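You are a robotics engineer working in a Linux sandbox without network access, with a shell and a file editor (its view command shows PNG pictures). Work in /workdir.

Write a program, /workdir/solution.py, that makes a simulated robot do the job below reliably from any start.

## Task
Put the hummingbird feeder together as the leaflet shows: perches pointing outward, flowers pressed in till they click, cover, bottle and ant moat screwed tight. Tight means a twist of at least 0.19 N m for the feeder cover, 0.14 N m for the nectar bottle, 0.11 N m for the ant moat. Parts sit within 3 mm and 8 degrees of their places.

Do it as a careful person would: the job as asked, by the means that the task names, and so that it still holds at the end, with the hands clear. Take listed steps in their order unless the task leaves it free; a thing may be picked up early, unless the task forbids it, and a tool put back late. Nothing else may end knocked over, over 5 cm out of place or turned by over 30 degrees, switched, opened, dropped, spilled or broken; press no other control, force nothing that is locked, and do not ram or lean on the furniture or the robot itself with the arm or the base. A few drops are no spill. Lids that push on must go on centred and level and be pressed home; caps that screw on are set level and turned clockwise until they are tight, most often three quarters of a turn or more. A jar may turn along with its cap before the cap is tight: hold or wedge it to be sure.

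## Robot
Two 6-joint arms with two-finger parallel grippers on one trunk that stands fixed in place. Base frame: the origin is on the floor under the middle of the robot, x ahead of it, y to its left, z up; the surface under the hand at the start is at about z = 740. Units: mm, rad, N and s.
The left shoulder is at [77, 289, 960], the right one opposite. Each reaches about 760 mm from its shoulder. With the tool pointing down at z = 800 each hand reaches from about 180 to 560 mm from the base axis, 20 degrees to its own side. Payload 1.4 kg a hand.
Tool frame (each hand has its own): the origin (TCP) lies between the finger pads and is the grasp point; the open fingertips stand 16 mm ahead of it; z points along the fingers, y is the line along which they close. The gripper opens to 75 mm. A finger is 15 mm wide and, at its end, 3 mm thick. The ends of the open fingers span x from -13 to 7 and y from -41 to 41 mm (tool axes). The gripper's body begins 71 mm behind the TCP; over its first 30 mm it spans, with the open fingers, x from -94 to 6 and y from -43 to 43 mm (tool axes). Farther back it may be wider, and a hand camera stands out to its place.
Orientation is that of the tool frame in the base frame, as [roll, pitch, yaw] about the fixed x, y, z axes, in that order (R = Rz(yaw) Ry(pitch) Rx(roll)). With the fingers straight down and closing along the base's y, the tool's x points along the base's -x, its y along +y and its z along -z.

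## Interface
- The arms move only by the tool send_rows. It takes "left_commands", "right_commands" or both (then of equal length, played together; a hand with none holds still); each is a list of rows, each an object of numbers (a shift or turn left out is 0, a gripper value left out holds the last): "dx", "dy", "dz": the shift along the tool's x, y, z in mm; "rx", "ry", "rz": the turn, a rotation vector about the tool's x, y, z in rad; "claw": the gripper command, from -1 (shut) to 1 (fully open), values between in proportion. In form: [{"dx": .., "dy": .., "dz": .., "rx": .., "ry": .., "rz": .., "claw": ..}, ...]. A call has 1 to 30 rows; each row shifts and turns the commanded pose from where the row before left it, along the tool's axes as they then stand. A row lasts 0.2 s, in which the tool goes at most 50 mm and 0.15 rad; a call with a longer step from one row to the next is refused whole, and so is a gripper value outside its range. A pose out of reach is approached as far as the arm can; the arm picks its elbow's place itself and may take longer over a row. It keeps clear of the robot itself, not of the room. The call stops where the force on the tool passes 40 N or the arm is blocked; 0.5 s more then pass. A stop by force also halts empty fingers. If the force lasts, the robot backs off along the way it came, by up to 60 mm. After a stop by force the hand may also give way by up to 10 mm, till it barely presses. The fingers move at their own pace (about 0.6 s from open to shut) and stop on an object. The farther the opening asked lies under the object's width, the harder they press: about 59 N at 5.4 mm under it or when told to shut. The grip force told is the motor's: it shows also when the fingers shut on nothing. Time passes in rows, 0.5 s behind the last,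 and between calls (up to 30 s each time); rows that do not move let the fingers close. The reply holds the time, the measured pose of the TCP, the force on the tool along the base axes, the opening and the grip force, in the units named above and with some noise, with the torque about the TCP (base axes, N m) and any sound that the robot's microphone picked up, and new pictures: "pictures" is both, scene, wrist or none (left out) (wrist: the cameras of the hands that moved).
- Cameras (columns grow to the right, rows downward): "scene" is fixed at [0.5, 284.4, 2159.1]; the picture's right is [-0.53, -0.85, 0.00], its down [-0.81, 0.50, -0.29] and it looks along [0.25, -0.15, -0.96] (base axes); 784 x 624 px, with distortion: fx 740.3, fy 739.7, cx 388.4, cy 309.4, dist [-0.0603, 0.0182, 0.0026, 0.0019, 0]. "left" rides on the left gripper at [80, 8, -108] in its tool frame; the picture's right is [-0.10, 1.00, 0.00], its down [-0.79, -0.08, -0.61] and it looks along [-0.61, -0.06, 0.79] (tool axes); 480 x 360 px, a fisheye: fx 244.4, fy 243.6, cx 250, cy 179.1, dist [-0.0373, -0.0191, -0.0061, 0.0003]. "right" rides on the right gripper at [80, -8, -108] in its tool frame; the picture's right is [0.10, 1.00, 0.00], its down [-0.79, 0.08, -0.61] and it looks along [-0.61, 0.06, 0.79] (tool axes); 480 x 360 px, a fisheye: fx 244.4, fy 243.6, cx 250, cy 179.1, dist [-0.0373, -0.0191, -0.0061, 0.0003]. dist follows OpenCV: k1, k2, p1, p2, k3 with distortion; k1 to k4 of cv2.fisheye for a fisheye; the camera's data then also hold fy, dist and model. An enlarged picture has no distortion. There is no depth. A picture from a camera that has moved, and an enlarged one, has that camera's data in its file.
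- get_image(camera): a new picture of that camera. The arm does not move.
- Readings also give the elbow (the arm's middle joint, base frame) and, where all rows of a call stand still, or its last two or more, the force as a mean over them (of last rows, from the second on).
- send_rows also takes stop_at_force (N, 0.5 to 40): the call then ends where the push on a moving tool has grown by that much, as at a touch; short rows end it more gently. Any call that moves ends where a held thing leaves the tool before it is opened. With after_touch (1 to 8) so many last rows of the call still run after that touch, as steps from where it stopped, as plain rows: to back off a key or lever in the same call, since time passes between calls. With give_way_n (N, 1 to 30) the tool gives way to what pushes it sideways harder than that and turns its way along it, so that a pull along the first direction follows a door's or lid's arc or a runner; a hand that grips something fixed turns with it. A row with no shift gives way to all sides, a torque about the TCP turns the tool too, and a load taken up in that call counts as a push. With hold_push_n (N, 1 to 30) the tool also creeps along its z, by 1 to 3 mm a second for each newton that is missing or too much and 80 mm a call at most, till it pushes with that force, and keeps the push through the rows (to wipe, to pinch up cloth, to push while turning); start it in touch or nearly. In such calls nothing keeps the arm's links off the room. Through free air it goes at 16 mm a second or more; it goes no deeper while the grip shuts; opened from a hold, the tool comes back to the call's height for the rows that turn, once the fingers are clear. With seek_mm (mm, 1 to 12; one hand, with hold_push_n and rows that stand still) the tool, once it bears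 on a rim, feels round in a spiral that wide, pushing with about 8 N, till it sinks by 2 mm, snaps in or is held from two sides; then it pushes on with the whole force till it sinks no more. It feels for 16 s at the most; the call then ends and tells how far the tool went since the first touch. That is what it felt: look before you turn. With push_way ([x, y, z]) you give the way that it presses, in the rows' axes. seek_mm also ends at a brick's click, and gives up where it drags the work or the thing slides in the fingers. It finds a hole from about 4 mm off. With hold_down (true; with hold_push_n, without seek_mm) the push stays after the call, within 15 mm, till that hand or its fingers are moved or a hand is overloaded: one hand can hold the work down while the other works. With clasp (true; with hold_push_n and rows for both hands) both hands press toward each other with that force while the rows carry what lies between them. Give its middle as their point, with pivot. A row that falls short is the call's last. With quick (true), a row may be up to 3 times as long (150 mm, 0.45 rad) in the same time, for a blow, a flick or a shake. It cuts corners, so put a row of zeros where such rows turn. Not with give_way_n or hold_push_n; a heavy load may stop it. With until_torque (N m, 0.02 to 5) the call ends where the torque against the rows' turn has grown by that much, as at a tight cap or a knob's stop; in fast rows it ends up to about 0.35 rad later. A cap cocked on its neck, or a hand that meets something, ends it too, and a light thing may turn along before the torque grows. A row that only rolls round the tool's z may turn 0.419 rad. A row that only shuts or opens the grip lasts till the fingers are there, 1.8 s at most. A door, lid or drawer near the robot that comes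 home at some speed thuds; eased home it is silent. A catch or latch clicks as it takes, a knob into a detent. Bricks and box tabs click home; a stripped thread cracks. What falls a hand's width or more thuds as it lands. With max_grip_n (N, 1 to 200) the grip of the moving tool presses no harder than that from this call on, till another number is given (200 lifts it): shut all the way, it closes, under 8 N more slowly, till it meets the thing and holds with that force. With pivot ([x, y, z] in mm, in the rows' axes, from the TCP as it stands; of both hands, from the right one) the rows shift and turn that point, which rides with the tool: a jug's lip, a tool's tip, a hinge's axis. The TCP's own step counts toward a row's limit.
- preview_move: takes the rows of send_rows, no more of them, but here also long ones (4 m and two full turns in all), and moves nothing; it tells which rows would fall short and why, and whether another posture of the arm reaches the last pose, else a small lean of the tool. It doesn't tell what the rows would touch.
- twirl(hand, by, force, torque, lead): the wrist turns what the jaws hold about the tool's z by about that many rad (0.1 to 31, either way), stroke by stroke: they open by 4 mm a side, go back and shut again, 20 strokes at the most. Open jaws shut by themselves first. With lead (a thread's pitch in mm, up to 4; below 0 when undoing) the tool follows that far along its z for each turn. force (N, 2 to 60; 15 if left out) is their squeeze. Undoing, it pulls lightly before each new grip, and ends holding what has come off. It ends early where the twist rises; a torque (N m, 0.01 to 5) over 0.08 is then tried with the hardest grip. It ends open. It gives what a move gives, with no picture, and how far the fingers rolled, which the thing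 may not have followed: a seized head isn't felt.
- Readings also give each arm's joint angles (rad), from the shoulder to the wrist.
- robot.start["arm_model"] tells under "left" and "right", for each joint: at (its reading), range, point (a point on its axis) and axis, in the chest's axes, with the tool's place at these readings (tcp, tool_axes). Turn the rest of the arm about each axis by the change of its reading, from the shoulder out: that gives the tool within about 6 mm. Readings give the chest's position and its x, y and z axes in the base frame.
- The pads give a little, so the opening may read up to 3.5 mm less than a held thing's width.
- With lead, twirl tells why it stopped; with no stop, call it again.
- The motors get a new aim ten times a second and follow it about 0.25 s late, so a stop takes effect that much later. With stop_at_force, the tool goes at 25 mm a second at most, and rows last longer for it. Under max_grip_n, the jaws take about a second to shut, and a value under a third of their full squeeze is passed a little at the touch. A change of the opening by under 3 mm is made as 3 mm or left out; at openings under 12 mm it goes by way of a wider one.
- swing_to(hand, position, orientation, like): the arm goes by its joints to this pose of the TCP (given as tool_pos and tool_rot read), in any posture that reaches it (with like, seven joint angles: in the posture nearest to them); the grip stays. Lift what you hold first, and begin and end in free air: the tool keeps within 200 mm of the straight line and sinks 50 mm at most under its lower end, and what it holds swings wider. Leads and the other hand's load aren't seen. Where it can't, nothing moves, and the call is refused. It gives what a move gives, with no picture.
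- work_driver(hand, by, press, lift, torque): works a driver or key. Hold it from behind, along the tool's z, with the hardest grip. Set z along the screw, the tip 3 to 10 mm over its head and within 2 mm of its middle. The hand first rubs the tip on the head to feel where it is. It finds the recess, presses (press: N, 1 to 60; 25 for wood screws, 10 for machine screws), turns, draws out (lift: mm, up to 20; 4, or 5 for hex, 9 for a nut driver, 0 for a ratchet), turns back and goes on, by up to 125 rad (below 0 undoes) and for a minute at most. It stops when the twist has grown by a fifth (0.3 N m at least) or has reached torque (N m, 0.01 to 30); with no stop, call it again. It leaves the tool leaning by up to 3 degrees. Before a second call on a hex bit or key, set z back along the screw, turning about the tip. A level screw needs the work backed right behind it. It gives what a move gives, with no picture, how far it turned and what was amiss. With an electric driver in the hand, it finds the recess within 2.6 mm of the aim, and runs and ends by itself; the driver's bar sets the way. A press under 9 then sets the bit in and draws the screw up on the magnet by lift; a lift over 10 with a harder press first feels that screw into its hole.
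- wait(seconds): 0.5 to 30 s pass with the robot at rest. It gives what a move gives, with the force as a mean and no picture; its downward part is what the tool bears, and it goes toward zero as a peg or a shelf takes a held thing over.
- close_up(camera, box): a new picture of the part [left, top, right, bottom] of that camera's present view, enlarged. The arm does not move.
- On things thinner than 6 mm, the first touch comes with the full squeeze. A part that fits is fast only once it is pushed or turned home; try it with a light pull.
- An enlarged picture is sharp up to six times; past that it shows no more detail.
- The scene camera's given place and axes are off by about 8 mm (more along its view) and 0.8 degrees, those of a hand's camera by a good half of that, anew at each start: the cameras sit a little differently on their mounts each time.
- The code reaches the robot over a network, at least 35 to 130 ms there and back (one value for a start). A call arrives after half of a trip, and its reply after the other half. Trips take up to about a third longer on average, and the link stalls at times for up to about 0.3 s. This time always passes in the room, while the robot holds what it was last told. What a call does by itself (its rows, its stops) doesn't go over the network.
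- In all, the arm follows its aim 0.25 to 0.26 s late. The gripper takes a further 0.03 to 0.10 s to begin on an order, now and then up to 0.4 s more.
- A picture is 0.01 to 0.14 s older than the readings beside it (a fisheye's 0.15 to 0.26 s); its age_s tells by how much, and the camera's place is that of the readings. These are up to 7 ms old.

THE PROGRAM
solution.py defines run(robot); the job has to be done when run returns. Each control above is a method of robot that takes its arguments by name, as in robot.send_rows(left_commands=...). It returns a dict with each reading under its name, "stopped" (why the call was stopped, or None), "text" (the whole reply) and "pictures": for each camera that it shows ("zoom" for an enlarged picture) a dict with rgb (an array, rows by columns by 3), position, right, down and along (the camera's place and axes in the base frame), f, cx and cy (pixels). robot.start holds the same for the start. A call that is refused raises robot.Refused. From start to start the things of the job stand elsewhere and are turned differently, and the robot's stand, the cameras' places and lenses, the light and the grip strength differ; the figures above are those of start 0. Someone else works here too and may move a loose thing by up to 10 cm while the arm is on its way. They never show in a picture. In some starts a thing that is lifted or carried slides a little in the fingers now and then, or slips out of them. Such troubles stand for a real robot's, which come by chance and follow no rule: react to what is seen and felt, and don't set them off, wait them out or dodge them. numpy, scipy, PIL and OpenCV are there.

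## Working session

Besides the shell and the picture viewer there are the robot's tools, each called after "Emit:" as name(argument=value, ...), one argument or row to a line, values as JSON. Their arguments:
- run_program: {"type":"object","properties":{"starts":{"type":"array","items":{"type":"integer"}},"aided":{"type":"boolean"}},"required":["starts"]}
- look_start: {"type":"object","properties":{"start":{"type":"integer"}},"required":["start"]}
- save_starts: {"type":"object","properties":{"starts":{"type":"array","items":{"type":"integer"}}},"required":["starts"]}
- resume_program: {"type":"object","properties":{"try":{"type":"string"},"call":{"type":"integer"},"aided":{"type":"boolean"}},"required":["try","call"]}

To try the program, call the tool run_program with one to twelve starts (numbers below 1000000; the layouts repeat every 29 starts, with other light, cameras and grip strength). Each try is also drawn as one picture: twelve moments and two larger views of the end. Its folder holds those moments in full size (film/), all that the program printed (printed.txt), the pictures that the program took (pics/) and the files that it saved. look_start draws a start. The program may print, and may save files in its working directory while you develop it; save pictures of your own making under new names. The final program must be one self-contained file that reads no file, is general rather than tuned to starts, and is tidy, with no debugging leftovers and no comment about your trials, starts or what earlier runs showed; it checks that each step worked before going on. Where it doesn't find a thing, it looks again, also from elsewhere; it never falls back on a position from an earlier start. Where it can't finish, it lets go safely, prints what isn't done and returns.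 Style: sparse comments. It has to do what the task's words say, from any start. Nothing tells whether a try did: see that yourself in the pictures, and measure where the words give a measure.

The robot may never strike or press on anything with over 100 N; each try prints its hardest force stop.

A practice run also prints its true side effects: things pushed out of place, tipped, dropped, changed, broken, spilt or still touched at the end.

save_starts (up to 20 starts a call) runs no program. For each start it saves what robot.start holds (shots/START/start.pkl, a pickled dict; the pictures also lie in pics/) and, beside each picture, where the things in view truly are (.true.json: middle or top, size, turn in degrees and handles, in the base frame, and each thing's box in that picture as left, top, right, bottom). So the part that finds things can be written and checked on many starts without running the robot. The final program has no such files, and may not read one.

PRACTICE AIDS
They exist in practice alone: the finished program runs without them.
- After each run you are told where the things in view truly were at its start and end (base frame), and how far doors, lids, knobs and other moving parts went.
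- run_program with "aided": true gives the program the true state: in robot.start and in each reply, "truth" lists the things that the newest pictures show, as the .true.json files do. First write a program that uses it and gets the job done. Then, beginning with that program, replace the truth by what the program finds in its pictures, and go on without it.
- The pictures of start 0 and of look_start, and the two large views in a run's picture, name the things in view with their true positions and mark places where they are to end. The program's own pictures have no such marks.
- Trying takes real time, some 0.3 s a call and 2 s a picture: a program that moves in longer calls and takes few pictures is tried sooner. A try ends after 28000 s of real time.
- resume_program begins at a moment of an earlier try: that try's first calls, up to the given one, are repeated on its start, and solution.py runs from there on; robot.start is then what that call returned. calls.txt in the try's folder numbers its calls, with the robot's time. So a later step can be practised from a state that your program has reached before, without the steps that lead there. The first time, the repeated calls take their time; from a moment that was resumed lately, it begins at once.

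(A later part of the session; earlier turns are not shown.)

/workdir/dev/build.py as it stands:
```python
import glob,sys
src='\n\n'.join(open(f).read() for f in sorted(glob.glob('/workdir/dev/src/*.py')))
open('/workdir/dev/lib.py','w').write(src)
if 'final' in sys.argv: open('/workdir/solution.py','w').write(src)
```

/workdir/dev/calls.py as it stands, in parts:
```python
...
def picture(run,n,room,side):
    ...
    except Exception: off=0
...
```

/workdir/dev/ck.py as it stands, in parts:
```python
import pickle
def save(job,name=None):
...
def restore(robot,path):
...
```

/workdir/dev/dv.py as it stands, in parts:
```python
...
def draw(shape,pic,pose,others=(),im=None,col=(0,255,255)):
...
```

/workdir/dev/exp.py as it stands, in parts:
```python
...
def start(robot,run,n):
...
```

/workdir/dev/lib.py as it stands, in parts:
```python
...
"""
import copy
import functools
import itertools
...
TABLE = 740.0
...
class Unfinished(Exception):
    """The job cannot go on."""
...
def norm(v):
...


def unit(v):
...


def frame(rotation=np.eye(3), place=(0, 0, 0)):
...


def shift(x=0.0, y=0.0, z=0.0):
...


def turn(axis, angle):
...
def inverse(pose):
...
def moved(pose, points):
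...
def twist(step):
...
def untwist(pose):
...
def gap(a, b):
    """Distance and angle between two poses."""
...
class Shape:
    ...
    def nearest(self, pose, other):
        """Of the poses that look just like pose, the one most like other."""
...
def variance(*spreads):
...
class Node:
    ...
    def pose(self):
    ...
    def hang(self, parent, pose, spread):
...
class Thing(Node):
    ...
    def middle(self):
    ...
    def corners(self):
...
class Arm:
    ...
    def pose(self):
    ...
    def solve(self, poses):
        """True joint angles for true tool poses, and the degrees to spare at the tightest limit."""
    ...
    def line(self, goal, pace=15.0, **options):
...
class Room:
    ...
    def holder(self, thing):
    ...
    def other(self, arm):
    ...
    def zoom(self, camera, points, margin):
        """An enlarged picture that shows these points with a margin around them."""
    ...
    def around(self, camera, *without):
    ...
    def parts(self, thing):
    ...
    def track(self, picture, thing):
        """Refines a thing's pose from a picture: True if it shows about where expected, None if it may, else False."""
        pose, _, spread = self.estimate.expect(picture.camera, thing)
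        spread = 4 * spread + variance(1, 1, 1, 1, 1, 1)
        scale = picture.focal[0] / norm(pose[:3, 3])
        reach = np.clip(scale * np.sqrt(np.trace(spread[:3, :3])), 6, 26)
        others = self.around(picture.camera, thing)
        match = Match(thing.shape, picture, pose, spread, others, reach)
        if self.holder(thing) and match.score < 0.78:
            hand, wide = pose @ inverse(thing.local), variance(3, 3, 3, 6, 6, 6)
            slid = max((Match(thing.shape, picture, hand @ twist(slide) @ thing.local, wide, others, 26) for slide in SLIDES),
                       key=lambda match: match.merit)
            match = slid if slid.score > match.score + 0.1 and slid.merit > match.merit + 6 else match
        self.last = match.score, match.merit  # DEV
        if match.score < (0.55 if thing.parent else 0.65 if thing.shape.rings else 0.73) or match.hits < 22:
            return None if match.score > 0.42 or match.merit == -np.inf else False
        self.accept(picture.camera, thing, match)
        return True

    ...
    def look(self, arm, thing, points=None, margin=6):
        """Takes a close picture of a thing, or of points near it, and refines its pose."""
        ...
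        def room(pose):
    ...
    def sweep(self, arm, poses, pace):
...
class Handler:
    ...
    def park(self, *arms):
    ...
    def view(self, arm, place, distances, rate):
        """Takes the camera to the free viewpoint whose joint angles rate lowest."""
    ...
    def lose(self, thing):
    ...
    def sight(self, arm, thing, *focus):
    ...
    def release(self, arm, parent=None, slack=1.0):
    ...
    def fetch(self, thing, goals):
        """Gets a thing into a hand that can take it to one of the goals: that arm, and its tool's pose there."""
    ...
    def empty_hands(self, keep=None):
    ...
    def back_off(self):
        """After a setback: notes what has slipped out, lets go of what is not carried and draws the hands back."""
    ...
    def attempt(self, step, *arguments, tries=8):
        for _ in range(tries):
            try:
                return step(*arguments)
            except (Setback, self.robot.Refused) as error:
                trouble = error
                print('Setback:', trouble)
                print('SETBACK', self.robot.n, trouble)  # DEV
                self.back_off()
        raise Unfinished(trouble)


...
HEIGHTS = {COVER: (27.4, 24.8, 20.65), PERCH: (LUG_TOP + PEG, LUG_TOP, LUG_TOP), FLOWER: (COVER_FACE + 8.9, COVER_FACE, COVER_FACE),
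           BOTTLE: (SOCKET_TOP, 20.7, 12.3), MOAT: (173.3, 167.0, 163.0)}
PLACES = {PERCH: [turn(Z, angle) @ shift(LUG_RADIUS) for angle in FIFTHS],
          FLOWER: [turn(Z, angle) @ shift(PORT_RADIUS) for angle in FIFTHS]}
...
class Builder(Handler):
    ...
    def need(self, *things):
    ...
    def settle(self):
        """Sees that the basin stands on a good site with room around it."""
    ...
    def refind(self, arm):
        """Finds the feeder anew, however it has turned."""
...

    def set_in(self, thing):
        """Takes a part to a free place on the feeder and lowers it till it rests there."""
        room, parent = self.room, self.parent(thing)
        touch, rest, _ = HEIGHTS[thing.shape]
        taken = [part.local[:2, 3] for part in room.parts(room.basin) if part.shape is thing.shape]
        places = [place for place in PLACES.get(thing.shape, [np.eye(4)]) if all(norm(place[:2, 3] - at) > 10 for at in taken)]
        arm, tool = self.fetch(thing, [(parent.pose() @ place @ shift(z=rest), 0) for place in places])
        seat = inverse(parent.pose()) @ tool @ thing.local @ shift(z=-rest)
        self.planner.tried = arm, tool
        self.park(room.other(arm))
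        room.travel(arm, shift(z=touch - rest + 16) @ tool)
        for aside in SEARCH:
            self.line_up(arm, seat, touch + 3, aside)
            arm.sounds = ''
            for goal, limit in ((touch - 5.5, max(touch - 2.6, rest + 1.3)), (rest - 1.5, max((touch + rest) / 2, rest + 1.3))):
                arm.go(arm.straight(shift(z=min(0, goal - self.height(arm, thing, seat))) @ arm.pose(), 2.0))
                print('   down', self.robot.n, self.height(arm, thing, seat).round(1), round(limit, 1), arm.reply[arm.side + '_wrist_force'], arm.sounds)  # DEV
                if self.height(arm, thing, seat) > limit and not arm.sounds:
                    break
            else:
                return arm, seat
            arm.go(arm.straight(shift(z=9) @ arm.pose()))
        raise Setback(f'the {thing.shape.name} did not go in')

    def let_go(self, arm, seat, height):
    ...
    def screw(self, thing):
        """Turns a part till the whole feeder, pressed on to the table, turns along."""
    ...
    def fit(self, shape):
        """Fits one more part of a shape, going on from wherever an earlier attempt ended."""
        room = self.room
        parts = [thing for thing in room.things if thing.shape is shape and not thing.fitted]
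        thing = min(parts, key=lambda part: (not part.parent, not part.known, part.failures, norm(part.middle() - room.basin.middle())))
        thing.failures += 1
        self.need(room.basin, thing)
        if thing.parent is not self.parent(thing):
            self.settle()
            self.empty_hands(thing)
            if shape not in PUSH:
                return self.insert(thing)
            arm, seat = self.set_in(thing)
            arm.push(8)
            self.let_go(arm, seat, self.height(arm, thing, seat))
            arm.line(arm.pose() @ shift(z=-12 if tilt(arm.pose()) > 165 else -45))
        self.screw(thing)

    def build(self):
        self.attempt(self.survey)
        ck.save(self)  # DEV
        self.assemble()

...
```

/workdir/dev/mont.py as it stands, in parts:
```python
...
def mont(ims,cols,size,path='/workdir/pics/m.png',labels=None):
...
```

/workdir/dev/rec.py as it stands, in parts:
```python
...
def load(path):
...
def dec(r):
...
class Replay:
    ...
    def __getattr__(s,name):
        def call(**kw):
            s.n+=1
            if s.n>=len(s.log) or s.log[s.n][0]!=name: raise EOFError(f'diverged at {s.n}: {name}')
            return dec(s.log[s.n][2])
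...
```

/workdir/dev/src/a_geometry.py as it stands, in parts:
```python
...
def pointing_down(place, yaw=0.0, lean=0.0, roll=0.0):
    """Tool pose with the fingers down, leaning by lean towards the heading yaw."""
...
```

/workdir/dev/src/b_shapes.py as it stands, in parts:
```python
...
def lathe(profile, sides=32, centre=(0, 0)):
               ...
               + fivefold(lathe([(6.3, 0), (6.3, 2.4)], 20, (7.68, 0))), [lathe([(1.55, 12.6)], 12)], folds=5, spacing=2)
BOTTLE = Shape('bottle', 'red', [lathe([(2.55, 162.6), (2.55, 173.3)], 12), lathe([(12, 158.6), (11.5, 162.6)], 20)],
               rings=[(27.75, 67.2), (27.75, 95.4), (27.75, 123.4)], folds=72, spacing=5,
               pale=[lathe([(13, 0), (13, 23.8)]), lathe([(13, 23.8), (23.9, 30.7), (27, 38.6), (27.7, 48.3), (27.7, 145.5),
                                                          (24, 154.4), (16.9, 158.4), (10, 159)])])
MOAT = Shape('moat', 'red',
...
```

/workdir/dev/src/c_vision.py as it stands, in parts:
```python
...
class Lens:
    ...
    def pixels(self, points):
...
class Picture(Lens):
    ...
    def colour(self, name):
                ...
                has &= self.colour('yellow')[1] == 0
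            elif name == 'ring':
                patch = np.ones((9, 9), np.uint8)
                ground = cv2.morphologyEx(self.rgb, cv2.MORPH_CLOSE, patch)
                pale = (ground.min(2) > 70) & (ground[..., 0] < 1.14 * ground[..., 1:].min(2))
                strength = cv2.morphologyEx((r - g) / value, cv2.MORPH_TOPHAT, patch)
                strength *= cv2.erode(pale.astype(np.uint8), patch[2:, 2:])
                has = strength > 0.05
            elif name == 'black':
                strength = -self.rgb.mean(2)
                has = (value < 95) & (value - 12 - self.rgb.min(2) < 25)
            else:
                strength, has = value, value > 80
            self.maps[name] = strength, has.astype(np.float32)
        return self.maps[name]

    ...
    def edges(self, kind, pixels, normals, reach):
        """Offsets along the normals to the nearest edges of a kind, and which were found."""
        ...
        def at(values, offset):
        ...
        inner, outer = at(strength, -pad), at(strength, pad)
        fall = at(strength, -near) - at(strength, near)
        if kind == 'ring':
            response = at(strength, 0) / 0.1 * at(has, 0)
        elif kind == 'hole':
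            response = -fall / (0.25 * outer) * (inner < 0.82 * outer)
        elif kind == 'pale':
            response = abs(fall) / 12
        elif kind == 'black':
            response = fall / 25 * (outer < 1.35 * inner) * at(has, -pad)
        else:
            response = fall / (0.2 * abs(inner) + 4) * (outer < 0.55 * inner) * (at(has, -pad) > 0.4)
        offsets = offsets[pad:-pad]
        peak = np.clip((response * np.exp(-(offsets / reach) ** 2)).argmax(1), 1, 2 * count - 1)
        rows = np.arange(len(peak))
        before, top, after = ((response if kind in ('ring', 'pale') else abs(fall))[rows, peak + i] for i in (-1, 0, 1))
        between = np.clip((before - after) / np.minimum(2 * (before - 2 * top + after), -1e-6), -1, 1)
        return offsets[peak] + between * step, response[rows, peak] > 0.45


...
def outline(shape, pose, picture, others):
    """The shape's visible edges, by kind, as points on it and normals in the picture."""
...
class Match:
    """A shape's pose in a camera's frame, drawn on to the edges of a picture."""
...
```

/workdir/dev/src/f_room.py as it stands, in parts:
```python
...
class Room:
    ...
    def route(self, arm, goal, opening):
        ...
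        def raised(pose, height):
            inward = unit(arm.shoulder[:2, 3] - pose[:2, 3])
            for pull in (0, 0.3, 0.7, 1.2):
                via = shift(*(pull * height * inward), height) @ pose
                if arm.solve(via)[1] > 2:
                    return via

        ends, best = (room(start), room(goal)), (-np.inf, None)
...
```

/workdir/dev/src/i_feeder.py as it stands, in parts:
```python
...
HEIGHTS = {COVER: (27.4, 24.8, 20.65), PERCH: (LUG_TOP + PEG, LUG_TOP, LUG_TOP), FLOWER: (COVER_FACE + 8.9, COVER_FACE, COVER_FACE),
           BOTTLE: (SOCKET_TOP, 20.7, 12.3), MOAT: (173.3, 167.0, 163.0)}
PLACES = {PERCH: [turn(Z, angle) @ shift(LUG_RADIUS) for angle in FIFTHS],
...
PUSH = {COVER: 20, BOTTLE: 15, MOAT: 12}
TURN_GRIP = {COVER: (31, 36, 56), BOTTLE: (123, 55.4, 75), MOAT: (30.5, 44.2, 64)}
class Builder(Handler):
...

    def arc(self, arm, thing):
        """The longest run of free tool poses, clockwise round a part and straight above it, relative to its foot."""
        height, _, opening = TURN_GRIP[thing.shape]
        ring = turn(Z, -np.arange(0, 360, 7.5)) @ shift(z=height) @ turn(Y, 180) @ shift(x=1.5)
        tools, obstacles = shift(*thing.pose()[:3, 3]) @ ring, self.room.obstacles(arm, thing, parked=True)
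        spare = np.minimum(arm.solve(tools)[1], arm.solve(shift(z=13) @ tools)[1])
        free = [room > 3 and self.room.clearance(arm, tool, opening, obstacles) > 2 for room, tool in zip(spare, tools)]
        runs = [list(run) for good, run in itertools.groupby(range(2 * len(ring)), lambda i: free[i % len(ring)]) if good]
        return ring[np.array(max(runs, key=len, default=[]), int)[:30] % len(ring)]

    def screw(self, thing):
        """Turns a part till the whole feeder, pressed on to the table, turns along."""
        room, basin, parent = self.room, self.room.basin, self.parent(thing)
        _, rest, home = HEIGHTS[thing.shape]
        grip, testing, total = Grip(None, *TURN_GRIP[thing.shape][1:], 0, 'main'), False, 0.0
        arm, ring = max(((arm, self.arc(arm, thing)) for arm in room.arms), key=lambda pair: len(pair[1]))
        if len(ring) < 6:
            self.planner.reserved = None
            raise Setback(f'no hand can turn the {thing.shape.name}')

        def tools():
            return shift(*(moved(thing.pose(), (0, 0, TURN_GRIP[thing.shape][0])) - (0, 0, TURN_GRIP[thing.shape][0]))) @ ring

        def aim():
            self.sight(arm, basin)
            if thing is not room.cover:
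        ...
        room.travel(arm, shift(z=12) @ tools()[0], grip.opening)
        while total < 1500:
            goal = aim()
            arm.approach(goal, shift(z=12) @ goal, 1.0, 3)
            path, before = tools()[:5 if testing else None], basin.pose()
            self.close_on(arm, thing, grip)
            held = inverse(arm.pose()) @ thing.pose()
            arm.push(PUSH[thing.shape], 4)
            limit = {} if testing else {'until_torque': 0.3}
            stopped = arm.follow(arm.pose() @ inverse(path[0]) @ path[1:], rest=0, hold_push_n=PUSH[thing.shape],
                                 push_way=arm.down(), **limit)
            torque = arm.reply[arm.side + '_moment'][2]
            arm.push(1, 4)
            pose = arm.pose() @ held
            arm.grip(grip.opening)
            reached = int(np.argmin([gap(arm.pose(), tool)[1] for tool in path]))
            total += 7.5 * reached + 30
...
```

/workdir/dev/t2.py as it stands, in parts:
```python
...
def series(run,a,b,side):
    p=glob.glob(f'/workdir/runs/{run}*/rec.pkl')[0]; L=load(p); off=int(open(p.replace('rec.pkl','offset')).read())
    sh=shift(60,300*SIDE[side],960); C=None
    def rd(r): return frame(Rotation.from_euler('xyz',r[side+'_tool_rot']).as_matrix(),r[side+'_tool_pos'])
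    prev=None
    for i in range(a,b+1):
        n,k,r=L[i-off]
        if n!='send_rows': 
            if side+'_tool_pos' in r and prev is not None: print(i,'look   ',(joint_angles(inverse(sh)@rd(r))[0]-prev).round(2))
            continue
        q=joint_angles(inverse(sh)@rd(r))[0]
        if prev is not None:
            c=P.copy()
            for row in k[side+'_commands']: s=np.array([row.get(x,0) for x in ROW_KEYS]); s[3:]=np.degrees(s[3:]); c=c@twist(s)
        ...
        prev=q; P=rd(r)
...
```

View /workdir/pics/m.png

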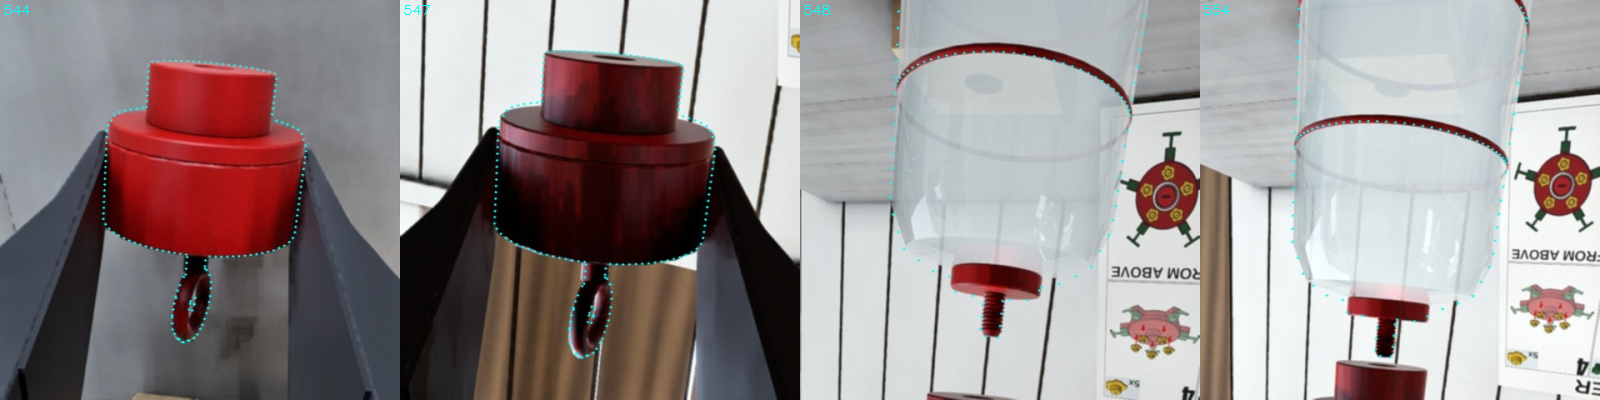

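```bash
cd /workdir/dev; cat > t12.py <<'E'
from calls import *
import ck
job=ck.restore(None,'/workdir/runs/036_start0/ck_554.pkl'); room=job.room; arm=room.arms[1]
p=picture('036',554,room,'right'); pose=inverse(arm.camera.pose())@room.bottle.pose(); eye=inverse(pose)[:3,3]; print(eye)
u=unit(np.array([-eye[1],eye[0],0]))
R,Zs=np.meshgrid(np.arange(-35,35,0.1),np.arange(185,105,-0.1))
pts=R[...,None]*u+Zs[...,None]*np.array([0,0,1.])
px=p.pixels(pts@pose[:3,:3].T+pose[:3,3]).astype(np.float32)
im=cv2.remap(np.clip(p.rgb,0,255).astype(np.uint8),px,None,cv2.INTER_LINEAR).copy()
for r in range(-30,31,10): cv2.line(im,(350+r*10,0),(350+r*10,799),(0,150,255),1); cv2.putText(im,str(r),(352+r*10,790),0,0.4,(0,0,255))
for z in range(110,185,10): cv2.line(im,(0,(185-z)*10),(699,(185-z)*10),(0,150,255),1); cv2.putText(im,str(z),(0,(185-z)*10-2),0,0.4,(0,0,255))
cv2.imwrite('/workdir/pics/m.png',im[...,::-1])
E
python t12.py; sed -n 1,40p dv.py | cut -c1-200
```

```text
[ 24.87 144.18 163.3 ]
from lib import *
import pickle
from mont import mont
np.set_printoptions(precision=2,suppress=True,linewidth=170)
def draw(shape,pic,pose,others=(),im=None,col=(0,255,255)):
    im=np.clip(pic.rgb,0,255).astype(np.uint8).copy() if im is None else im
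    k,P,N=outline(shape,pose,pic,others)
    for u in pic.pixels(moved(pose,P)): cv2.circle(im,(int(u[0]*16),int(u[1]*16)),14,col,-1,cv2.LINE_AA,4)
    return im
```

View /workdir/pics/m.png

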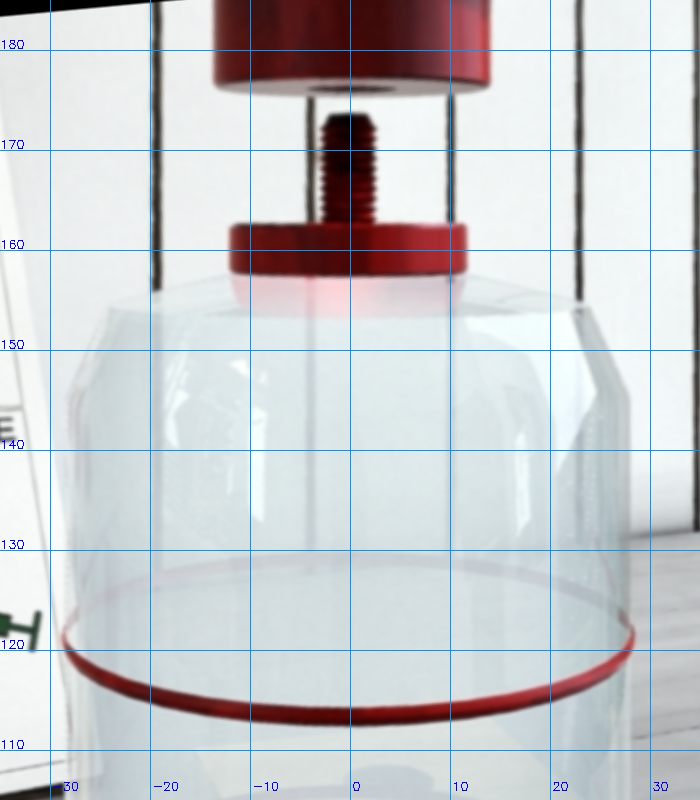

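```bash
cd /workdir/dev; python - <<'E'
p='src/b_shapes.py'; s=open(p).read()
s=s.replace("[lathe([(2.55, 162.6), (2.55, 173.3)], 12), lathe([(12, 158.6), (11.5, 162.6)], 20)]","[lathe([(2.65, 162.6), (2.65, 172.3), (1.9, 173.4)], 12), lathe([(11.8, 158), (11.8, 162.6)], 20)]")
s=s.replace("(27.7, 48.3), (27.7, 145.5),\n                                                          (24, 154.4), (16.9, 158.4), (10, 159)])])","(27.7, 48.3), (27.7, 146.2),\n                                                          (23.8, 154.3), (11, 157.9)])])")
open(p,'w').write(s)
p='src/c_vision.py'; s=open(p).read()
s=s.replace("""            elif name == 'black':
                strength = -self.rgb.mean(2)
""","""            elif name == 'maroon':
                strength = -self.rgb.mean(2)
                has = (value < 80) & (r > np.maximum(g, b))
            elif name == 'black':
                strength = -self.rgb.mean(2)
""")
s=s.replace("""        elif kind == 'black':
            response = fall / 25 * (outer < 1.35 * inner) * at(has, -pad)
""","""        elif kind == 'black':
            response = fall / 25 * (outer < 1.35 * inner) * at(has, -pad)
        elif kind == 'maroon':
            response = fall / 40 * (outer < 2 * inner - 30) * at(has, -pad)
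""")
s=s.replace("""        return offsets[peak] + between * step, response[rows, peak] > 0.45
""","""        offsets, found = offsets[peak] + between * step, response[rows, peak] > 0.45
        if kind == 'red' and not found.all():
            offsets[~found], found[~found] = self.edges('maroon', pixels[~found], normals[~found], reach)
        return offsets, found
""")
open(p,'w').write(s)
p='src/i_feeder.py'; s=open(p).read()
s=s.replace("MOAT: (173.3, 167.0, 163.0)","MOAT: (173.4, 166.8, 162.6)").replace("{'until_torque': 0.3}","{'until_torque': PUSH[thing.shape] / 70}")
open(p,'w').write(s)
E
python build.py; cat > t12.py <<'E'
from calls import *
import ck
job=ck.restore(None,'/workdir/runs/036_start0/ck_554.pkl'); room=job.room; arm=room.arms[1]
ims=[]
for n,t in ((547,room.moat),(554,room.bottle)):
    p=picture('036',n,room,'right'); pose=inverse(arm.camera.pose())@t.pose(); o=room.around(arm.camera,t)
    m=Match(t.shape,p,pose,variance(1,1,1,1,1,1),o,8); print(m.score,m.merit,untwist(inverse(pose)@m.pose)); ims.append(draw(t.shape,p,m.pose,o))
mont(ims,2,480)
E
python t12.py
```

```text
0.4797990043603815 -10.319546359023931 [ 0.36 -0.11  0.18 -0.05 -0.29 -0.77]
0.6917476498518236 10.57437467894603 [-0.03 -0.67  0.   -0.4   0.13 -0.05]
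```

```bash
cd /workdir/dev; cat >> dv.py <<'E'
def drawfound(shape,pic,pose,others=(),im=None):
    im=np.clip(pic.rgb,0,255).astype(np.uint8).copy() if im is None else im
    k,P,N=outline(shape,pose,pic,others); U=pic.pixels(moved(pose,P))
    for kind in set(k):
        r=k==kind; off,f=pic.edges(kind,U[r],N[r],3.0)
        for u,o,g in zip(U[r],off,f): cv2.circle(im,(int(u[0]*16),int(u[1]*16)),20,(255,0,255) if not g else (0,255,0) if abs(o)<1.4 else (0,160,255),-1,cv2.LINE_AA,4)
    return im
E
sed -i 's/ims.append(draw(/ims.append(drawfound(/' t12.py; python t12.py
```

```text
0.4797990043603815 -10.319546359023931 [ 0.36 -0.11  0.18 -0.05 -0.29 -0.77]
0.6917476498518236 10.57437467894603 [-0.03 -0.67  0.   -0.4   0.13 -0.05]
```

View /workdir/pics/m.png

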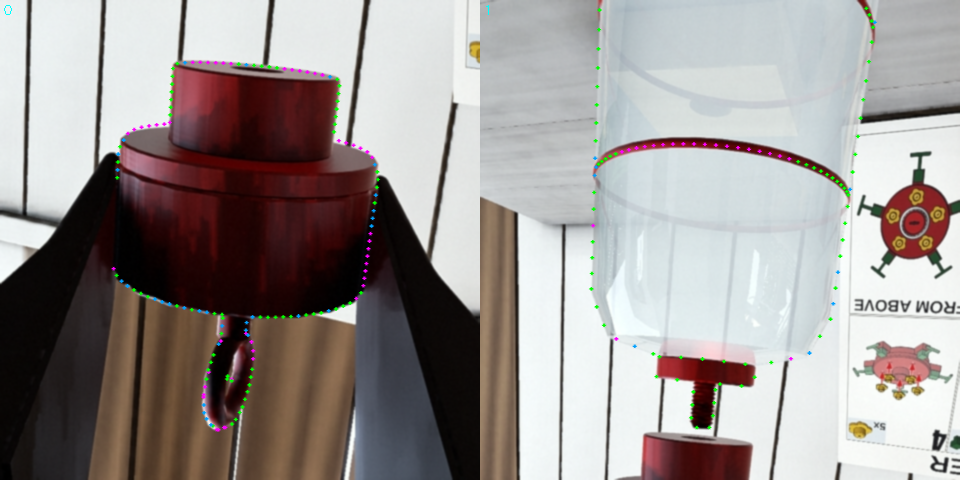

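```bash
cd /workdir/dev; sed -n 1,22p src/a_geometry.py; python - <<'E'
p='src/f_room.py'; s=open(p).read()
s=s.replace("""        if match.score < (0.55 if thing.parent else 0.65 if thing.shape.rings else 0.73) or match.hits < 22:
""","""        needed = 0.45 if self.holder(thing) else 0.55 if thing.parent else 0.65 if thing.shape.rings else 0.73
        if match.score < needed or match.hits < 22:
""")
open(p,'w').write(s)
p='src/i_feeder.py'; s=open(p).read()
a=s.index("    def build(self):")
s=s[:a]+'''    def review(self):
        """Looks the feeder over from both sides; a part that is missing from it counts as not fitted."""
        room, basin = self.room, self.room.basin
        self.need(basin)
        verdicts = {part: [] for part in room.parts(basin)}
        for arm in room.arms:
            if self.view(arm, basin.middle() + (0, 0, 70), (300, 370), lambda angles: norm(angles[:, 3:])):
                self.refind(arm)
                picture = room.zoom(arm.camera, np.vstack([part.corners() for part in verdicts]), 5)
                for part in verdicts:
                    verdicts[part].append(room.track(picture, part) or room.look(arm, part))
                self.park(arm)
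        print('   review', [(part.shape.name, seen, untwist(part.local)[2:5].round(1)) for part, seen in verdicts.items()])  # DEV
        for part, seen in verdicts.items():
            if part.shape not in PUSH and False in seen and True not in seen:
                self.lose(part)

    def unfitted(self):
        return [thing for shape in HEIGHTS for thing in self.room.things if thing.shape is shape and not thing.fitted]

    def build(self):
        self.attempt(self.survey)
        ck.save(self)  # DEV
        self.assemble()

    def assemble(self):
        for _ in range(3):
            while self.unfitted():
                self.attempt(self.fit, self.unfitted()[0].shape)
                ck.save(self)  # DEV
            self.attempt(self.review)
            if not self.unfitted():
                return self.attempt(self.park, *self.room.arms)
        raise Unfinished('parts keep coming off')


def run(robot):
    builder = Builder(robot)
    try:
        builder.build()
        print('The feeder is put together.')
    except Exception as error:
        if not isinstance(error, Unfinished): raise  # DEV
        builder.give_up()
        print(f'Not finished: {error}. Not fitted:', ', '.join(thing.shape.name for thing in builder.unfitted()) or 'nothing')
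'''
s=s.replace('''        touch, rest, _ = HEIGHTS[thing.shape]
        taken = [part.local[:2, 3] for part in room.parts(room.basin) if part.shape is thing.shape]
        places = [place for place in PLACES.get(thing.shape, [np.eye(4)]) if all(norm(place[:2, 3] - at) > 10 for at in taken)]
        arm, tool = self.fetch(thing, [(parent.pose() @ place @ shift(z=rest), 0) for place in places])
''','''        touch, rest, _ = HEIGHTS[thing.shape]
        arm, tool = self.fetch(thing, [(parent.pose() @ place @ shift(z=rest), 0) for place in self.vacant(thing.shape)])
''')
s=s.replace('''    def set_in(self, thing):''','''    def vacant(self, shape):
        taken = [part.local[:2, 3] for part in self.room.parts(self.room.basin) if part.shape is shape]
        return [place for place in PLACES.get(shape, [np.eye(4)]) if all(norm(place[:2, 3] - at) > 10 for at in taken)]

    def sits(self, thing):
        """Whether a part that was lost from sight turns out to be in its place."""
        parent = self.parent(thing)
        for place in self.vacant(thing.shape):
            home = parent.pose() @ place @ shift(z=HEIGHTS[thing.shape][2])
            if gap(home, thing.pose())[0] < 12:
                self.empty_hands()
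                arm = min(self.room.arms, key=lambda arm: norm(arm.shoulder[:3, 3] - home[:3, 3]))
                self.park(self.room.other(arm))
                self.view(arm, home[:3, 3], (190, 240, 300), lambda angles: norm(angles[:, 3:]))
                self.sight(arm, self.room.basin)
                self.sight(arm, thing)
                home = parent.pose() @ place @ shift(z=HEIGHTS[thing.shape][2])
                distance, angle = gap(home, thing.shape.nearest(thing.pose(), home))
                if distance < 2.2 and angle < 7:
                    thing.hang(parent, thing.pose(), variance(0.5, 0.5, 1, 1, 1, 3))
                    thing.fitted = True
        return thing.fitted

    def set_in(self, thing):''')
s=s.replace('''        if thing.parent is not self.parent(thing):
            self.settle()''','''        if shape not in PUSH and not thing.parent and self.sits(thing):
            return
        if thing.parent is not self.parent(thing):
            self.settle()''')
open(p,'w').write(s)
p='src/h_job.py'; s=open(p).read()
s+='''
    def give_up(self):
        """Puts down what the hands hold and draws them back."""
        with contextlib.suppress(Exception):
            self.attempt(self.empty_hands, tries=3)
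        for arm in self.room.arms:
            with contextlib.suppress(Exception):
                if arm.load:
                    arm.line(shift(z=TABLE - arm.load.corners()[:, 2].min()) @ arm.pose(), 5.0, stop_at_force=10)
                    self.release(arm)
                self.back_off()
                self.attempt(self.park, arm, tries=3)
'''
s=s.replace("except (Setback, self.robot.Refused) as error:","except (Setback, self.robot.Refused, np.linalg.LinAlgError) as error:")
open(p,'w').write(s)
p='src/a_geometry.py'; s=open(p).read()
s=s.replace("import copy\n","import contextlib\nimport copy\n",1)
open(p,'w').write(s)
E
cat > build.py <<'E'
import glob,sys
src='\n\n'.join(open(f).read() for f in sorted(glob.glob('/workdir/dev/src/*.py')))
open('/workdir/dev/lib.py','w').write(src)
final=''.join(l for l in src.splitlines(True) if not l.rstrip().endswith('# DEV'))
open('/workdir/dev/final.py','w').write(final)
if 'final' in sys.argv: open('/workdir/solution.py','w').write(final)
if 'stub' in sys.argv: open('/workdir/solution.py','w').write(open('/workdir/dev/stub.py').read())
E
cp ../solution.py stub.py; cat stub.py; python build.py
cat > cur.py <<'E'
from exp import *
def main(robot):
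    job,room=start(robot,'036',560)
    arm=room.arms[1]; thing=room.moat
    job.let_go(arm,np.eye(4),166.8); arm.line(arm.pose()@shift(z=-45))
    job.screw(thing); ck.save(job,'moat')
    job.review()
E
```

```text
"""Assembles the hummingbird feeder: cover, perches, flowers, bottle, ant moat.

Lengths are in mm and angles in degrees; poses are 4 x 4 matrices.
"""
import copy
import functools
import itertools
import ck  # DEV

import cv2
import numpy as np
from scipy.ndimage import map_coordinates
from scipy.spatial import ConvexHull, cKDTree
from scipy.spatial.transform import Rotation

TABLE = 740.0
SIDE = {'left': 1.0, 'right': -1.0}
X, Y, Z = range(3)
FIFTHS = np.arange(5) * 72.0


class Setback(Exception):
import sys; sys.path.insert(0,'/workdir/dev')
import importlib, exp
def run(robot): exp.run(robot)
```

Emit:
resume_program(
  try="036_start0",
  call=560,
)

```text
start 0: the program ran to its end; ended at 958 s after 3 calls; force stops 0; side effects: none; picture: runs/037_start0/film.png
truly, at the start (base frame, mm): feeder basin middle [478.0, -58.0, 754.0], turned 28.0 degrees; perch middle [257.0, 315.0, 746.0], turned 84.0 degrees; perch middle [253.0, 96.0, 746.0], turned -163.0 degrees; perch middle [328.0, 168.0, 754.0], turned -70.0 degrees; perch middle [314.0, -17.0, 746.0], turned 77.0 degrees; perch middle [562.0, 385.0, 746.0], turned 41.0 degrees; feeder cover middle [332.0, -322.0, 756.0], turned 85.0 degrees; feeding flower middle [482.0, 348.0, 750.0], turned -105.0 degrees; feeding flower middle [545.0, 152.0, 750.0], turned 124.0 degrees; feeding flower middle [277.0, 367.0, 750.0], turned 63.0 degrees; feeding flower middle [244.0, -76.0, 750.0], turned 86.0 degrees; feeding flower middle [531.0, 212.0, 750.0], turned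 172.0 degrees; nectar bottle middle [539.0, -229.0, 827.0], turned -28.0 degrees; ant moat middle [548.0, -431.0, 762.0], turned -108.0 degrees; drying board middle [400.0, 240.0, 750.0], turned -90.0 degrees; bottle block middle [563.0, -311.0, 755.0], turned -98.0 degrees
truly, at the end (base frame, mm): feeder basin middle [307.0, -176.0, 754.0], turned -142.0 degrees; perch middle [257.0, 315.0, 746.0], turned 84.0 degrees; perch middle [398.0, -205.0, 757.0], turned -15.0 degrees; perch middle [328.0, 168.0, 754.0], turned -70.0 degrees; perch middle [314.0, -272.0, 757.0], turned -88.0 degrees; feeder cover middle [311.0, -181.0, 776.0], turned -62.0 degrees; feeding flower middle [318.0, -224.0, 776.0], turned 100.0 degrees; feeding flower middle [545.0, 152.0, 750.0], turned 124.0 degrees; feeding flower middle [354.0, -187.0, 776.0], turned 116.0 degrees; feeding flower middle [330.0, -141.0, 776.0], turned -60.0 degrees; feeding flower middle [279.0, -150.0, 776.0], turned 1.0 degrees; nectar bottle middle [311.0, -181.0, 860.0], turned 58.0 degrees; ant moat middle [311.0, -181.0, 974.0], turned 174.0 degrees; drying board middle [400.0, 240.0, 750.0], turned -90.0 degrees; bottle block middle [563.0, -311.0, 755.0], turned -98.0 degrees
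cpu 1 calls 563 Traceback (most recent call last):
  File "/workdir/dev/exp.py", line 11, in run
    try: msg=cur.main(robot)
             ~~~~~~~~^^^^^^^
  File "/workdir/dev/cur.py", line 6, in main
    job.screw(thing); ck.save(job,'moat')
    ~~~~~~~~~^^^^^^^
  File "/workdir/dev/lib.py", line 1787, in screw
    room.travel(arm, shift(z=12) @ tools()[0], grip.opening)
    ~~~~~~~~~~~^^^^^^^^^^^^^^^^^^^^^^^^^^^^^^^^^^^^^^^^^^^^^
  File "/workdir/dev/lib.py", line 1144, in travel
    arm.go(self.route(arm, goal, arm.opening if opening is None else opening), opening)
           ~~~~~~~~~~^^^^^^^^^^^^^^^^^^^^^^^^^^^^^^^^^^^^^^^^^^^^^^^^^^^^^^^^
  File "/workdir/dev/lib.py", line 1130, in route
    raise Setback('no clear way was found')
lib.Setback: no clear way was found
```

```bash
cd /workdir/dev; ./lg "" 600 | grep -v "^ look.*True" 
```

```text
Traceback (most recent call last):
 File "/workdir/dev/exp.py", line 11, in run
 try: msg=cur.main(robot)
 ~~~~~~~~^^^^^^^
 File "/workdir/dev/cur.py", line 6, in main
 job.screw(thing); ck.save(job,'moat')
 ~~~~~~~~~^^^^^^^
 File "/workdir/dev/lib.py", line 1787, in screw
 room.travel(arm, shift(z=12) @ tools()[0], grip.opening)
 ~~~~~~~~~~~^^^^^^^^^^^^^^^^^^^^^^^^^^^^^^^^^^^^^^^^^^^^^
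 File "/workdir/dev/lib.py", line 1144, in travel
 arm.go(self.route(arm, goal, arm.opening if opening is None else opening), opening)
 ~~~~~~~~~~^^^^^^^^^^^^^^^^^^^^^^^^^^^^^^^^^^^^^^^^^^^^^^^^^^^^^^^^
 File "/workdir/dev/lib.py", line 1130, in route
 raise Setback('no clear way was found')
lib.Setback: no clear way was found
```

```bash
cd /workdir/dev; cat > rp.py <<'E'
from exp import *
import glob,sys
class R2(Replay):
    def __getattr__(s,name):
        if name=='i': raise AttributeError
        def call(**kw):
            s.i+=1; s.n+=1
            if s.i>=len(s.log) or s.log[s.i][0]!=name: raise EOFError(f'diverged at {s.n}: {name}')
            return dec(s.log[s.i][2])
        return call
def replay(run,at=None):
    """robot that replays run from absolute call number at"""
    d=glob.glob(f'/workdir/runs/{run}*')[0]; r=R2(d+'/rec.pkl')
    try: off=int(open(d+'/offset').read())
    except Exception: off=0
    r.i=(at-off) if at else 0; r.n=off+r.i
    return r
def frames(e):
    out={}; tb=e.__traceback__
    while tb: out[tb.tb_frame.f_code.co_name]=tb.tb_frame.f_locals; tb=tb.tb_next
    return out
import os; os.makedirs('/tmp/w',exist_ok=True); os.chdir('/tmp/w')
E
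cat > t12.py <<'E'
from rp import *
import cur
try: cur.main(replay('037'))
except Setback as e:
    L=frames(e)['route']; room=L['self']; arm=L['arm']
    print(L['start'][:3,3],arm.solve(L['start']),L['goal'][:3,3],arm.solve(L['goal']),L['ends'],L['best'][0])
    for arch in L['arches']:
        print([None if v is None else v[:3,3].round() for v in arch])
        if all(v is not None for v in arch): print('   ',np.array([L['room'](p) for p in room.sweep(arm,[L['start'],*arch,L['goal']],32.)]).round())
E
python t12.py
```

```text
[ 262.28 -159.74  972.37] (array([ 67.61,  -4.97, 128.13,  67.86,  70.95, 100.93]), np.float64(13.335872892883216)) [ 305.15 -183.06  979.72] (array([  32.31,   -2.98,  107.71,   75.55,   -0.2 , -117.5 ]), np.float64(4.235954068799302)) (np.float64(14.5817657964798), np.float64(9.921059925934951)) -15.037407882371848
[array([ 262., -160.,  972.]), array([ 305., -183.,  980.])]
    [12. 10.  7.  7.  7.  8.  9. 10. 11. 13. 12. 11.  9.  8.  8.  7.  7.  6.  5.  3.  1. -1. -3. -4. -5. -5. -4. -1. -2. -2. -2.  4. 10.]
[array([ 262., -160.,  997.]), array([ 305., -183.,  997.])]
    [21. 16. 14. 13. 12. 10. 10. 11. 12. 13. 14. 15. 16. 16. 17. 15. 13. 12. 11. 10.  9.  8.  7.  6.  3.  1. -1. -2. -2.  3.  6.  7.  8. 10. 10.]
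[array([ 262., -160., 1027.]), None]
[None, None]
[None, None]
[None, None]
[None, None]
[None, None]
[array([ 262., -160.,  972.]), array([ 270., -470.,  985.]), array([ 305., -183.,  980.])]
    [  3.  -2.  -5.  -7.  -7. -10.  -7.  -4.   5.  15.  25.  25.  25.  25.  25.  25.  25.  25.  25.  25.  25.  25.  25.  25.  25.  25.  25.  25.  25.  25.  25.  25.  25.
  25.  25.  25.  25.  25.  25.  25.  23.  25.  21.  17.  11.   7.   3.   1.   3.  10.]
[array([ 262., -160., 1027.]), array([ 270., -470.,  985.]), None]
[None, array([ 270., -470.,  985.]), None]
[None, array([ 270., -470.,  985.]), None]
```

```bash
cd /workdir/dev; sed -n 85,150p src/a_geometry.py; cat > t13.py <<'E'
from rp import *
job=ck.restore(None,'/workdir/runs/036_start0/ck_554.pkl'); room=job.room; arm=room.arms[1]
print('   ',np.arange(220,640,30))
for z in (780,870,965,980,1000,1020):
    print(z,np.array([arm.solve(pointing_down((60+r,-300,z),0,0))[1] for r in range(220,640,30)]).round().astype(int))
E
python t13.py
```

```text
    lever = np.radians(np.cross(pose[:3, 3], rotation.T).T)
    return np.block([[rotation, lever], [np.zeros((3, 3)), rotation]])


def tilt(pose):
    return np.degrees(np.arccos(np.clip(pose[..., 2, 2], -1, 1)))


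def levelled(pose):
    """The pose with its z axis set upright by the least turn."""
    axis = unit(np.cross(pose[:3, 2], (0, 0, 1.0)))
    return frame(twist(np.r_[0, 0, 0, axis * tilt(pose)])[:3, :3] @ pose[:3, :3], pose[:3, 3])


def pointing_down(place, yaw=0.0, lean=0.0, roll=0.0):
    """Tool pose with the fingers down, leaning by lean towards the heading yaw."""
    return shift(*place) @ turn(Z, yaw) @ turn(Y, 180 - lean) @ turn(Z, roll)


# -------------------------------------------------------------- kinematics

JOINTS = ((Z, (0, 0, 0)), (Y, (20, 0, 0)), (Y, (0, 0, 264)),
          (Y, (-60, 0, 245)), (X, (0, 0, 74)), (Z, (0, 0, 35.3)))
FLANGE = shift(44, 0, 131)
LOWEST = np.array([-148.0, -88, 17, -88, -88, -118])
HIGHEST = np.array([148.0, 118, 175, 88, 88, 118])
MASSES = ((1, 1.2, (0, 0, 132)), (2, 1.0, (-50, 0, 125)), (3, 0.45, (0, 0, 60)),
          (4, 0.4, (0, 0, 20)), (5, 0.75, (5, 0, 40)))


def links(angles):
    """Frames of the six joints and the tool, in the shoulder's frame."""
    pose, frames = np.eye(4), []
    for (axis, offset), angle in zip(JOINTS, np.moveaxis(angles, -1, 0)):
        pose = pose @ shift(*offset) @ turn(axis, angle)
        frames.append(pose)
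    return frames + [pose @ FLANGE]


def joint_angles(pose):
    """Angles that reach tool poses in the shoulder's frame, and the stretch to spare."""
    wrist = pose[..., :3, 3] - 44 * pose[..., :3, 0] - 166.3 * pose[..., :3, 2]
    swing = np.degrees(np.arctan2(wrist[..., 1], wrist[..., 0]))
    hand = turn(Z, -swing) @ pose
    pitch = np.arctan2(hand[..., 0, 2], hand[..., 2, 2]) % (2 * np.pi)
    out = norm(wrist[..., :2]) - 20 - 74 * np.sin(pitch)
    up = wrist[..., 2] - 74 * np.cos(pitch)
    upper, fore = 264.0, np.hypot(60, 245)
    bend = np.arccos(np.clip((out ** 2 + up ** 2 - upper ** 2 - fore ** 2) / (2 * upper * fore), -1, 1))
    lift = np.arctan2(out, up) - np.arctan2(fore * np.sin(bend), upper + fore * np.cos(bend))
    elbow = bend + np.arctan2(60, 245)
    rest = np.degrees([lift, elbow, pitch - lift - elbow, -np.arcsin(np.clip(hand[..., 1, 2], -1, 1)),
                       np.arctan2(hand[..., 1, 0], hand[..., 1, 1])])
    return np.stack([swing, *rest], -1), upper + fore - np.hypot(out, up)


def weight_torques(angles):
    frames, torques = links(angles), np.zeros(6)
    for link, mass, middle in MASSES:
        place = moved(frames[link], middle)
        for j in range(link + 1):
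            axis, lever = frames[j][:3, JOINTS[j][0]], place - frames[j][:3, 3]
            torques[j] += (axis[1] * lever[0] - axis[0] * lever[1]) * mass * 0.00981
    return torques
    [220 250 280 310 340 370 400 430 460 490 520 550 580 610]
780 [  41   49   52   48   44   40   34   28   17   -7  -31  -55  -79 -102]
870 [  36   35   33   30   27   23   18   12   -2  -21  -44  -67  -91 -114]
965 [  13   13   12   10    7    3   -4  -19  -26  -48  -70  -92 -114 -136]
980 [  10   10    8    6    3   -1   -9  -20  -32  -53  -75  -97 -119 -141]
1000 [   5    5    4    2   -2   -7  -19  -22  -40  -61  -82 -103 -125 -147]
1020 [   1    0   -1   -3   -7  -14  -26  -27  -48  -68  -89 -111 -132 -154]
```

```bash
cd /workdir/dev; python - <<'E'
p='src/f_room.py'; s=open(p).read()
s=s.replace("""            for pull in (0, 0.3, 0.7, 1.2):
                via = shift(*(pull * height * inward), height) @ pose
                if arm.solve(via)[1] > 2:
                    return via
""","""            for pull, lean in ((0, 0), (0, 8), (0.3, 0), (0, 16), (0.3, 16), (0.7, 0), (0.7, 25), (1.2, 0), (1.2, 35)):
                tipped = twist(np.array([0, 0, 0, -inward[1], inward[0], 0]) * lean) @ pose
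                via = frame(tipped[:3, :3], pose[:3, 3] + (*(pull * height * inward), height))
                if arm.solve(via)[1] > 2:
                    return via
""")
open(p,'w').write(s)
p='src/i_feeder.py'; s=open(p).read()
s=s.replace('''    def arc(self, arm, thing):
        """The longest run of free tool poses, clockwise round a part and straight above it, relative to its foot."""
        height, _, opening = TURN_GRIP[thing.shape]
        ring = turn(Z, -np.arange(0, 360, 7.5)) @ shift(z=height) @ turn(Y, 180) @ shift(x=1.5)
''','''    def arc(self, arm, thing, lean):
        """The longest run of free tool poses, clockwise round a part, relative to its foot."""
        height, _, opening = TURN_GRIP[thing.shape]
        ring = turn(Z, -np.arange(0, 360, 7.5)) @ shift(z=height) @ turn(Y, 180 - lean) @ shift(x=1.5)
''')
s=s.replace('''        arm, ring = max(((arm, self.arc(arm, thing)) for arm in room.arms), key=lambda pair: len(pair[1]))
        if len(ring) < 6:
''','''        for lean in (0, 12, 24):
            arm, ring = max(((arm, self.arc(arm, thing, lean)) for arm in room.arms), key=lambda pair: len(pair[1]))
            if len(ring) > 10:
                break
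        else:
''')
open(p,'w').write(s)
E
python build.py; cat > t12.py <<'E'
from rp import *
import cur
try: cur.main(replay('037'))
except EOFError as e: print(e)
E
python t12.py
```

```text
Traceback (most recent call last):
  File "/workdir/dev/t12.py", line 3, in <module>
    try: cur.main(replay('037'))
         ~~~~~~~~^^^^^^^^^^^^^^^
  File "/workdir/dev/cur.py", line 6, in main
    job.screw(thing); ck.save(job,'moat')
    ~~~~~~~~~^^^^^^^
  File "/workdir/dev/lib.py", line 1791, in screw
    room.travel(arm, shift(z=12) @ tools()[0], grip.opening)
    ~~~~~~~~~~~^^^^^^^^^^^^^^^^^^^^^^^^^^^^^^^^^^^^^^^^^^^^^
  File "/workdir/dev/lib.py", line 1145, in travel
    arm.go(self.route(arm, goal, arm.opening if opening is None else opening), opening)
           ~~~~~~~~~~^^^^^^^^^^^^^^^^^^^^^^^^^^^^^^^^^^^^^^^^^^^^^^^^^^^^^^^^
  File "/workdir/dev/lib.py", line 1131, in route
    raise Setback('no clear way was found')
lib.Setback: no clear way was found
```

Emit:
resume_program(
  try="036_start0",
  call=560,
)

```text
start 0: the program ran to its end; ended at 958 s after 3 calls; force stops 0; side effects: none; picture: runs/038_start0/film.png
truly, at the start (base frame, mm): feeder basin middle [478.0, -58.0, 754.0], turned 28.0 degrees; perch middle [257.0, 315.0, 746.0], turned 84.0 degrees; perch middle [253.0, 96.0, 746.0], turned -163.0 degrees; perch middle [328.0, 168.0, 754.0], turned -70.0 degrees; perch middle [314.0, -17.0, 746.0], turned 77.0 degrees; perch middle [562.0, 385.0, 746.0], turned 41.0 degrees; feeder cover middle [332.0, -322.0, 756.0], turned 85.0 degrees; feeding flower middle [482.0, 348.0, 750.0], turned -105.0 degrees; feeding flower middle [545.0, 152.0, 750.0], turned 124.0 degrees; feeding flower middle [277.0, 367.0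, 750.0], turned 63.0 degrees; feeding flower middle [244.0, -76.0, 750.0], turned 86.0 degrees; feeding flower middle [531.0, 212.0, 750.0], turned 172.0 degrees; nectar bottle middle [539.0, -229.0, 827.0], turned -28.0 degrees; ant moat middle [548.0, -431.0, 762.0], turned -108.0 degrees; drying board middle [400.0, 240.0, 750.0], turned -90.0 degrees; bottle block middle [563.0, -311.0, 755.0], turned -98.0 degrees
truly, at the end (base frame, mm): feeder basin middle [307.0, -176.0, 754.0], turned -142.0 degrees; perch middle [257.0, 315.0, 746.0], turned 84.0 degrees; perch middle [398.0, -205.0, 757.0], turned -15.0 degrees; perch middle [328.0, 168.0, 754.0], turned -70.0 degrees; perch middle [314.0, -272.0, 757.0], turned -88.0 degrees; feeder cover middle [311.0, -181.0, 776.0], turned -62.0 degrees; feeding flower middle [318.0, -224.0, 776.0], turned 100.0 degrees; feeding flower middle [545.0, 152.0, 750.0], turned 124.0 degrees; feeding flower middle [354.0, -187.0, 776.0], turned 116.0 degrees; feeding flower middle [330.0, -141.0, 776.0], turned -60.0 degrees; feeding flower middle [279.0, -150.0, 776.0], turned 1.0 degrees; nectar bottle middle [311.0, -181.0, 860.0], turned 58.0 degrees; ant moat middle [311.0, -181.0, 974.0], turned 174.0 degrees; drying board middle [400.0, 240.0, 750.0], turned -90.0 degrees; bottle block middle [563.0, -311.0, 755.0], turned -98.0 degrees
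cpu 1 calls 563 Traceback (most recent call last):
  File "/workdir/dev/exp.py", line 11, in run
    try: msg=cur.main(robot)
             ~~~~~~~~^^^^^^^
  File "/workdir/dev/cur.py", line 6, in main
    job.screw(thing); ck.save(job,'moat')
    ~~~~~~~~~^^^^^^^
  File "/workdir/dev/lib.py", line 1791, in screw
    room.travel(arm, shift(z=12) @ tools()[0], grip.opening)
    ~~~~~~~~~~~^^^^^^^^^^^^^^^^^^^^^^^^^^^^^^^^^^^^^^^^^^^^^
  File "/workdir/dev/lib.py", line 1145, in travel
    arm.go(self.route(arm, goal, arm.opening if opening is None else opening), opening)
           ~~~~~~~~~~^^^^^^^^^^^^^^^^^^^^^^^^^^^^^^^^^^^^^^^^^^^^^^^^^^^^^^^^
  File "/workdir/dev/lib.py", line 1131, in route
    raise Setback('no clear way was found')
lib.Setback: no clear way was found
```

```bash
cd /workdir/dev; ./lg "" 900 
```

```text
Traceback (most recent call last):
 File "/workdir/dev/exp.py", line 11, in run
 try: msg=cur.main(robot)
 ~~~~~~~~^^^^^^^
 File "/workdir/dev/cur.py", line 6, in main
 job.screw(thing); ck.save(job,'moat')
 ~~~~~~~~~^^^^^^^
 File "/workdir/dev/lib.py", line 1791, in screw
 room.travel(arm, shift(z=12) @ tools()[0], grip.opening)
 ~~~~~~~~~~~^^^^^^^^^^^^^^^^^^^^^^^^^^^^^^^^^^^^^^^^^^^^^
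 File "/workdir/dev/lib.py", line 1145, in travel
 arm.go(self.route(arm, goal, arm.opening if opening is None else opening), opening)
 ~~~~~~~~~~^^^^^^^^^^^^^^^^^^^^^^^^^^^^^^^^^^^^^^^^^^^^^^^^^^^^^^^^
 File "/workdir/dev/lib.py", line 1131, in route
 raise Setback('no clear way was found')
lib.Setback: no clear way was found
```

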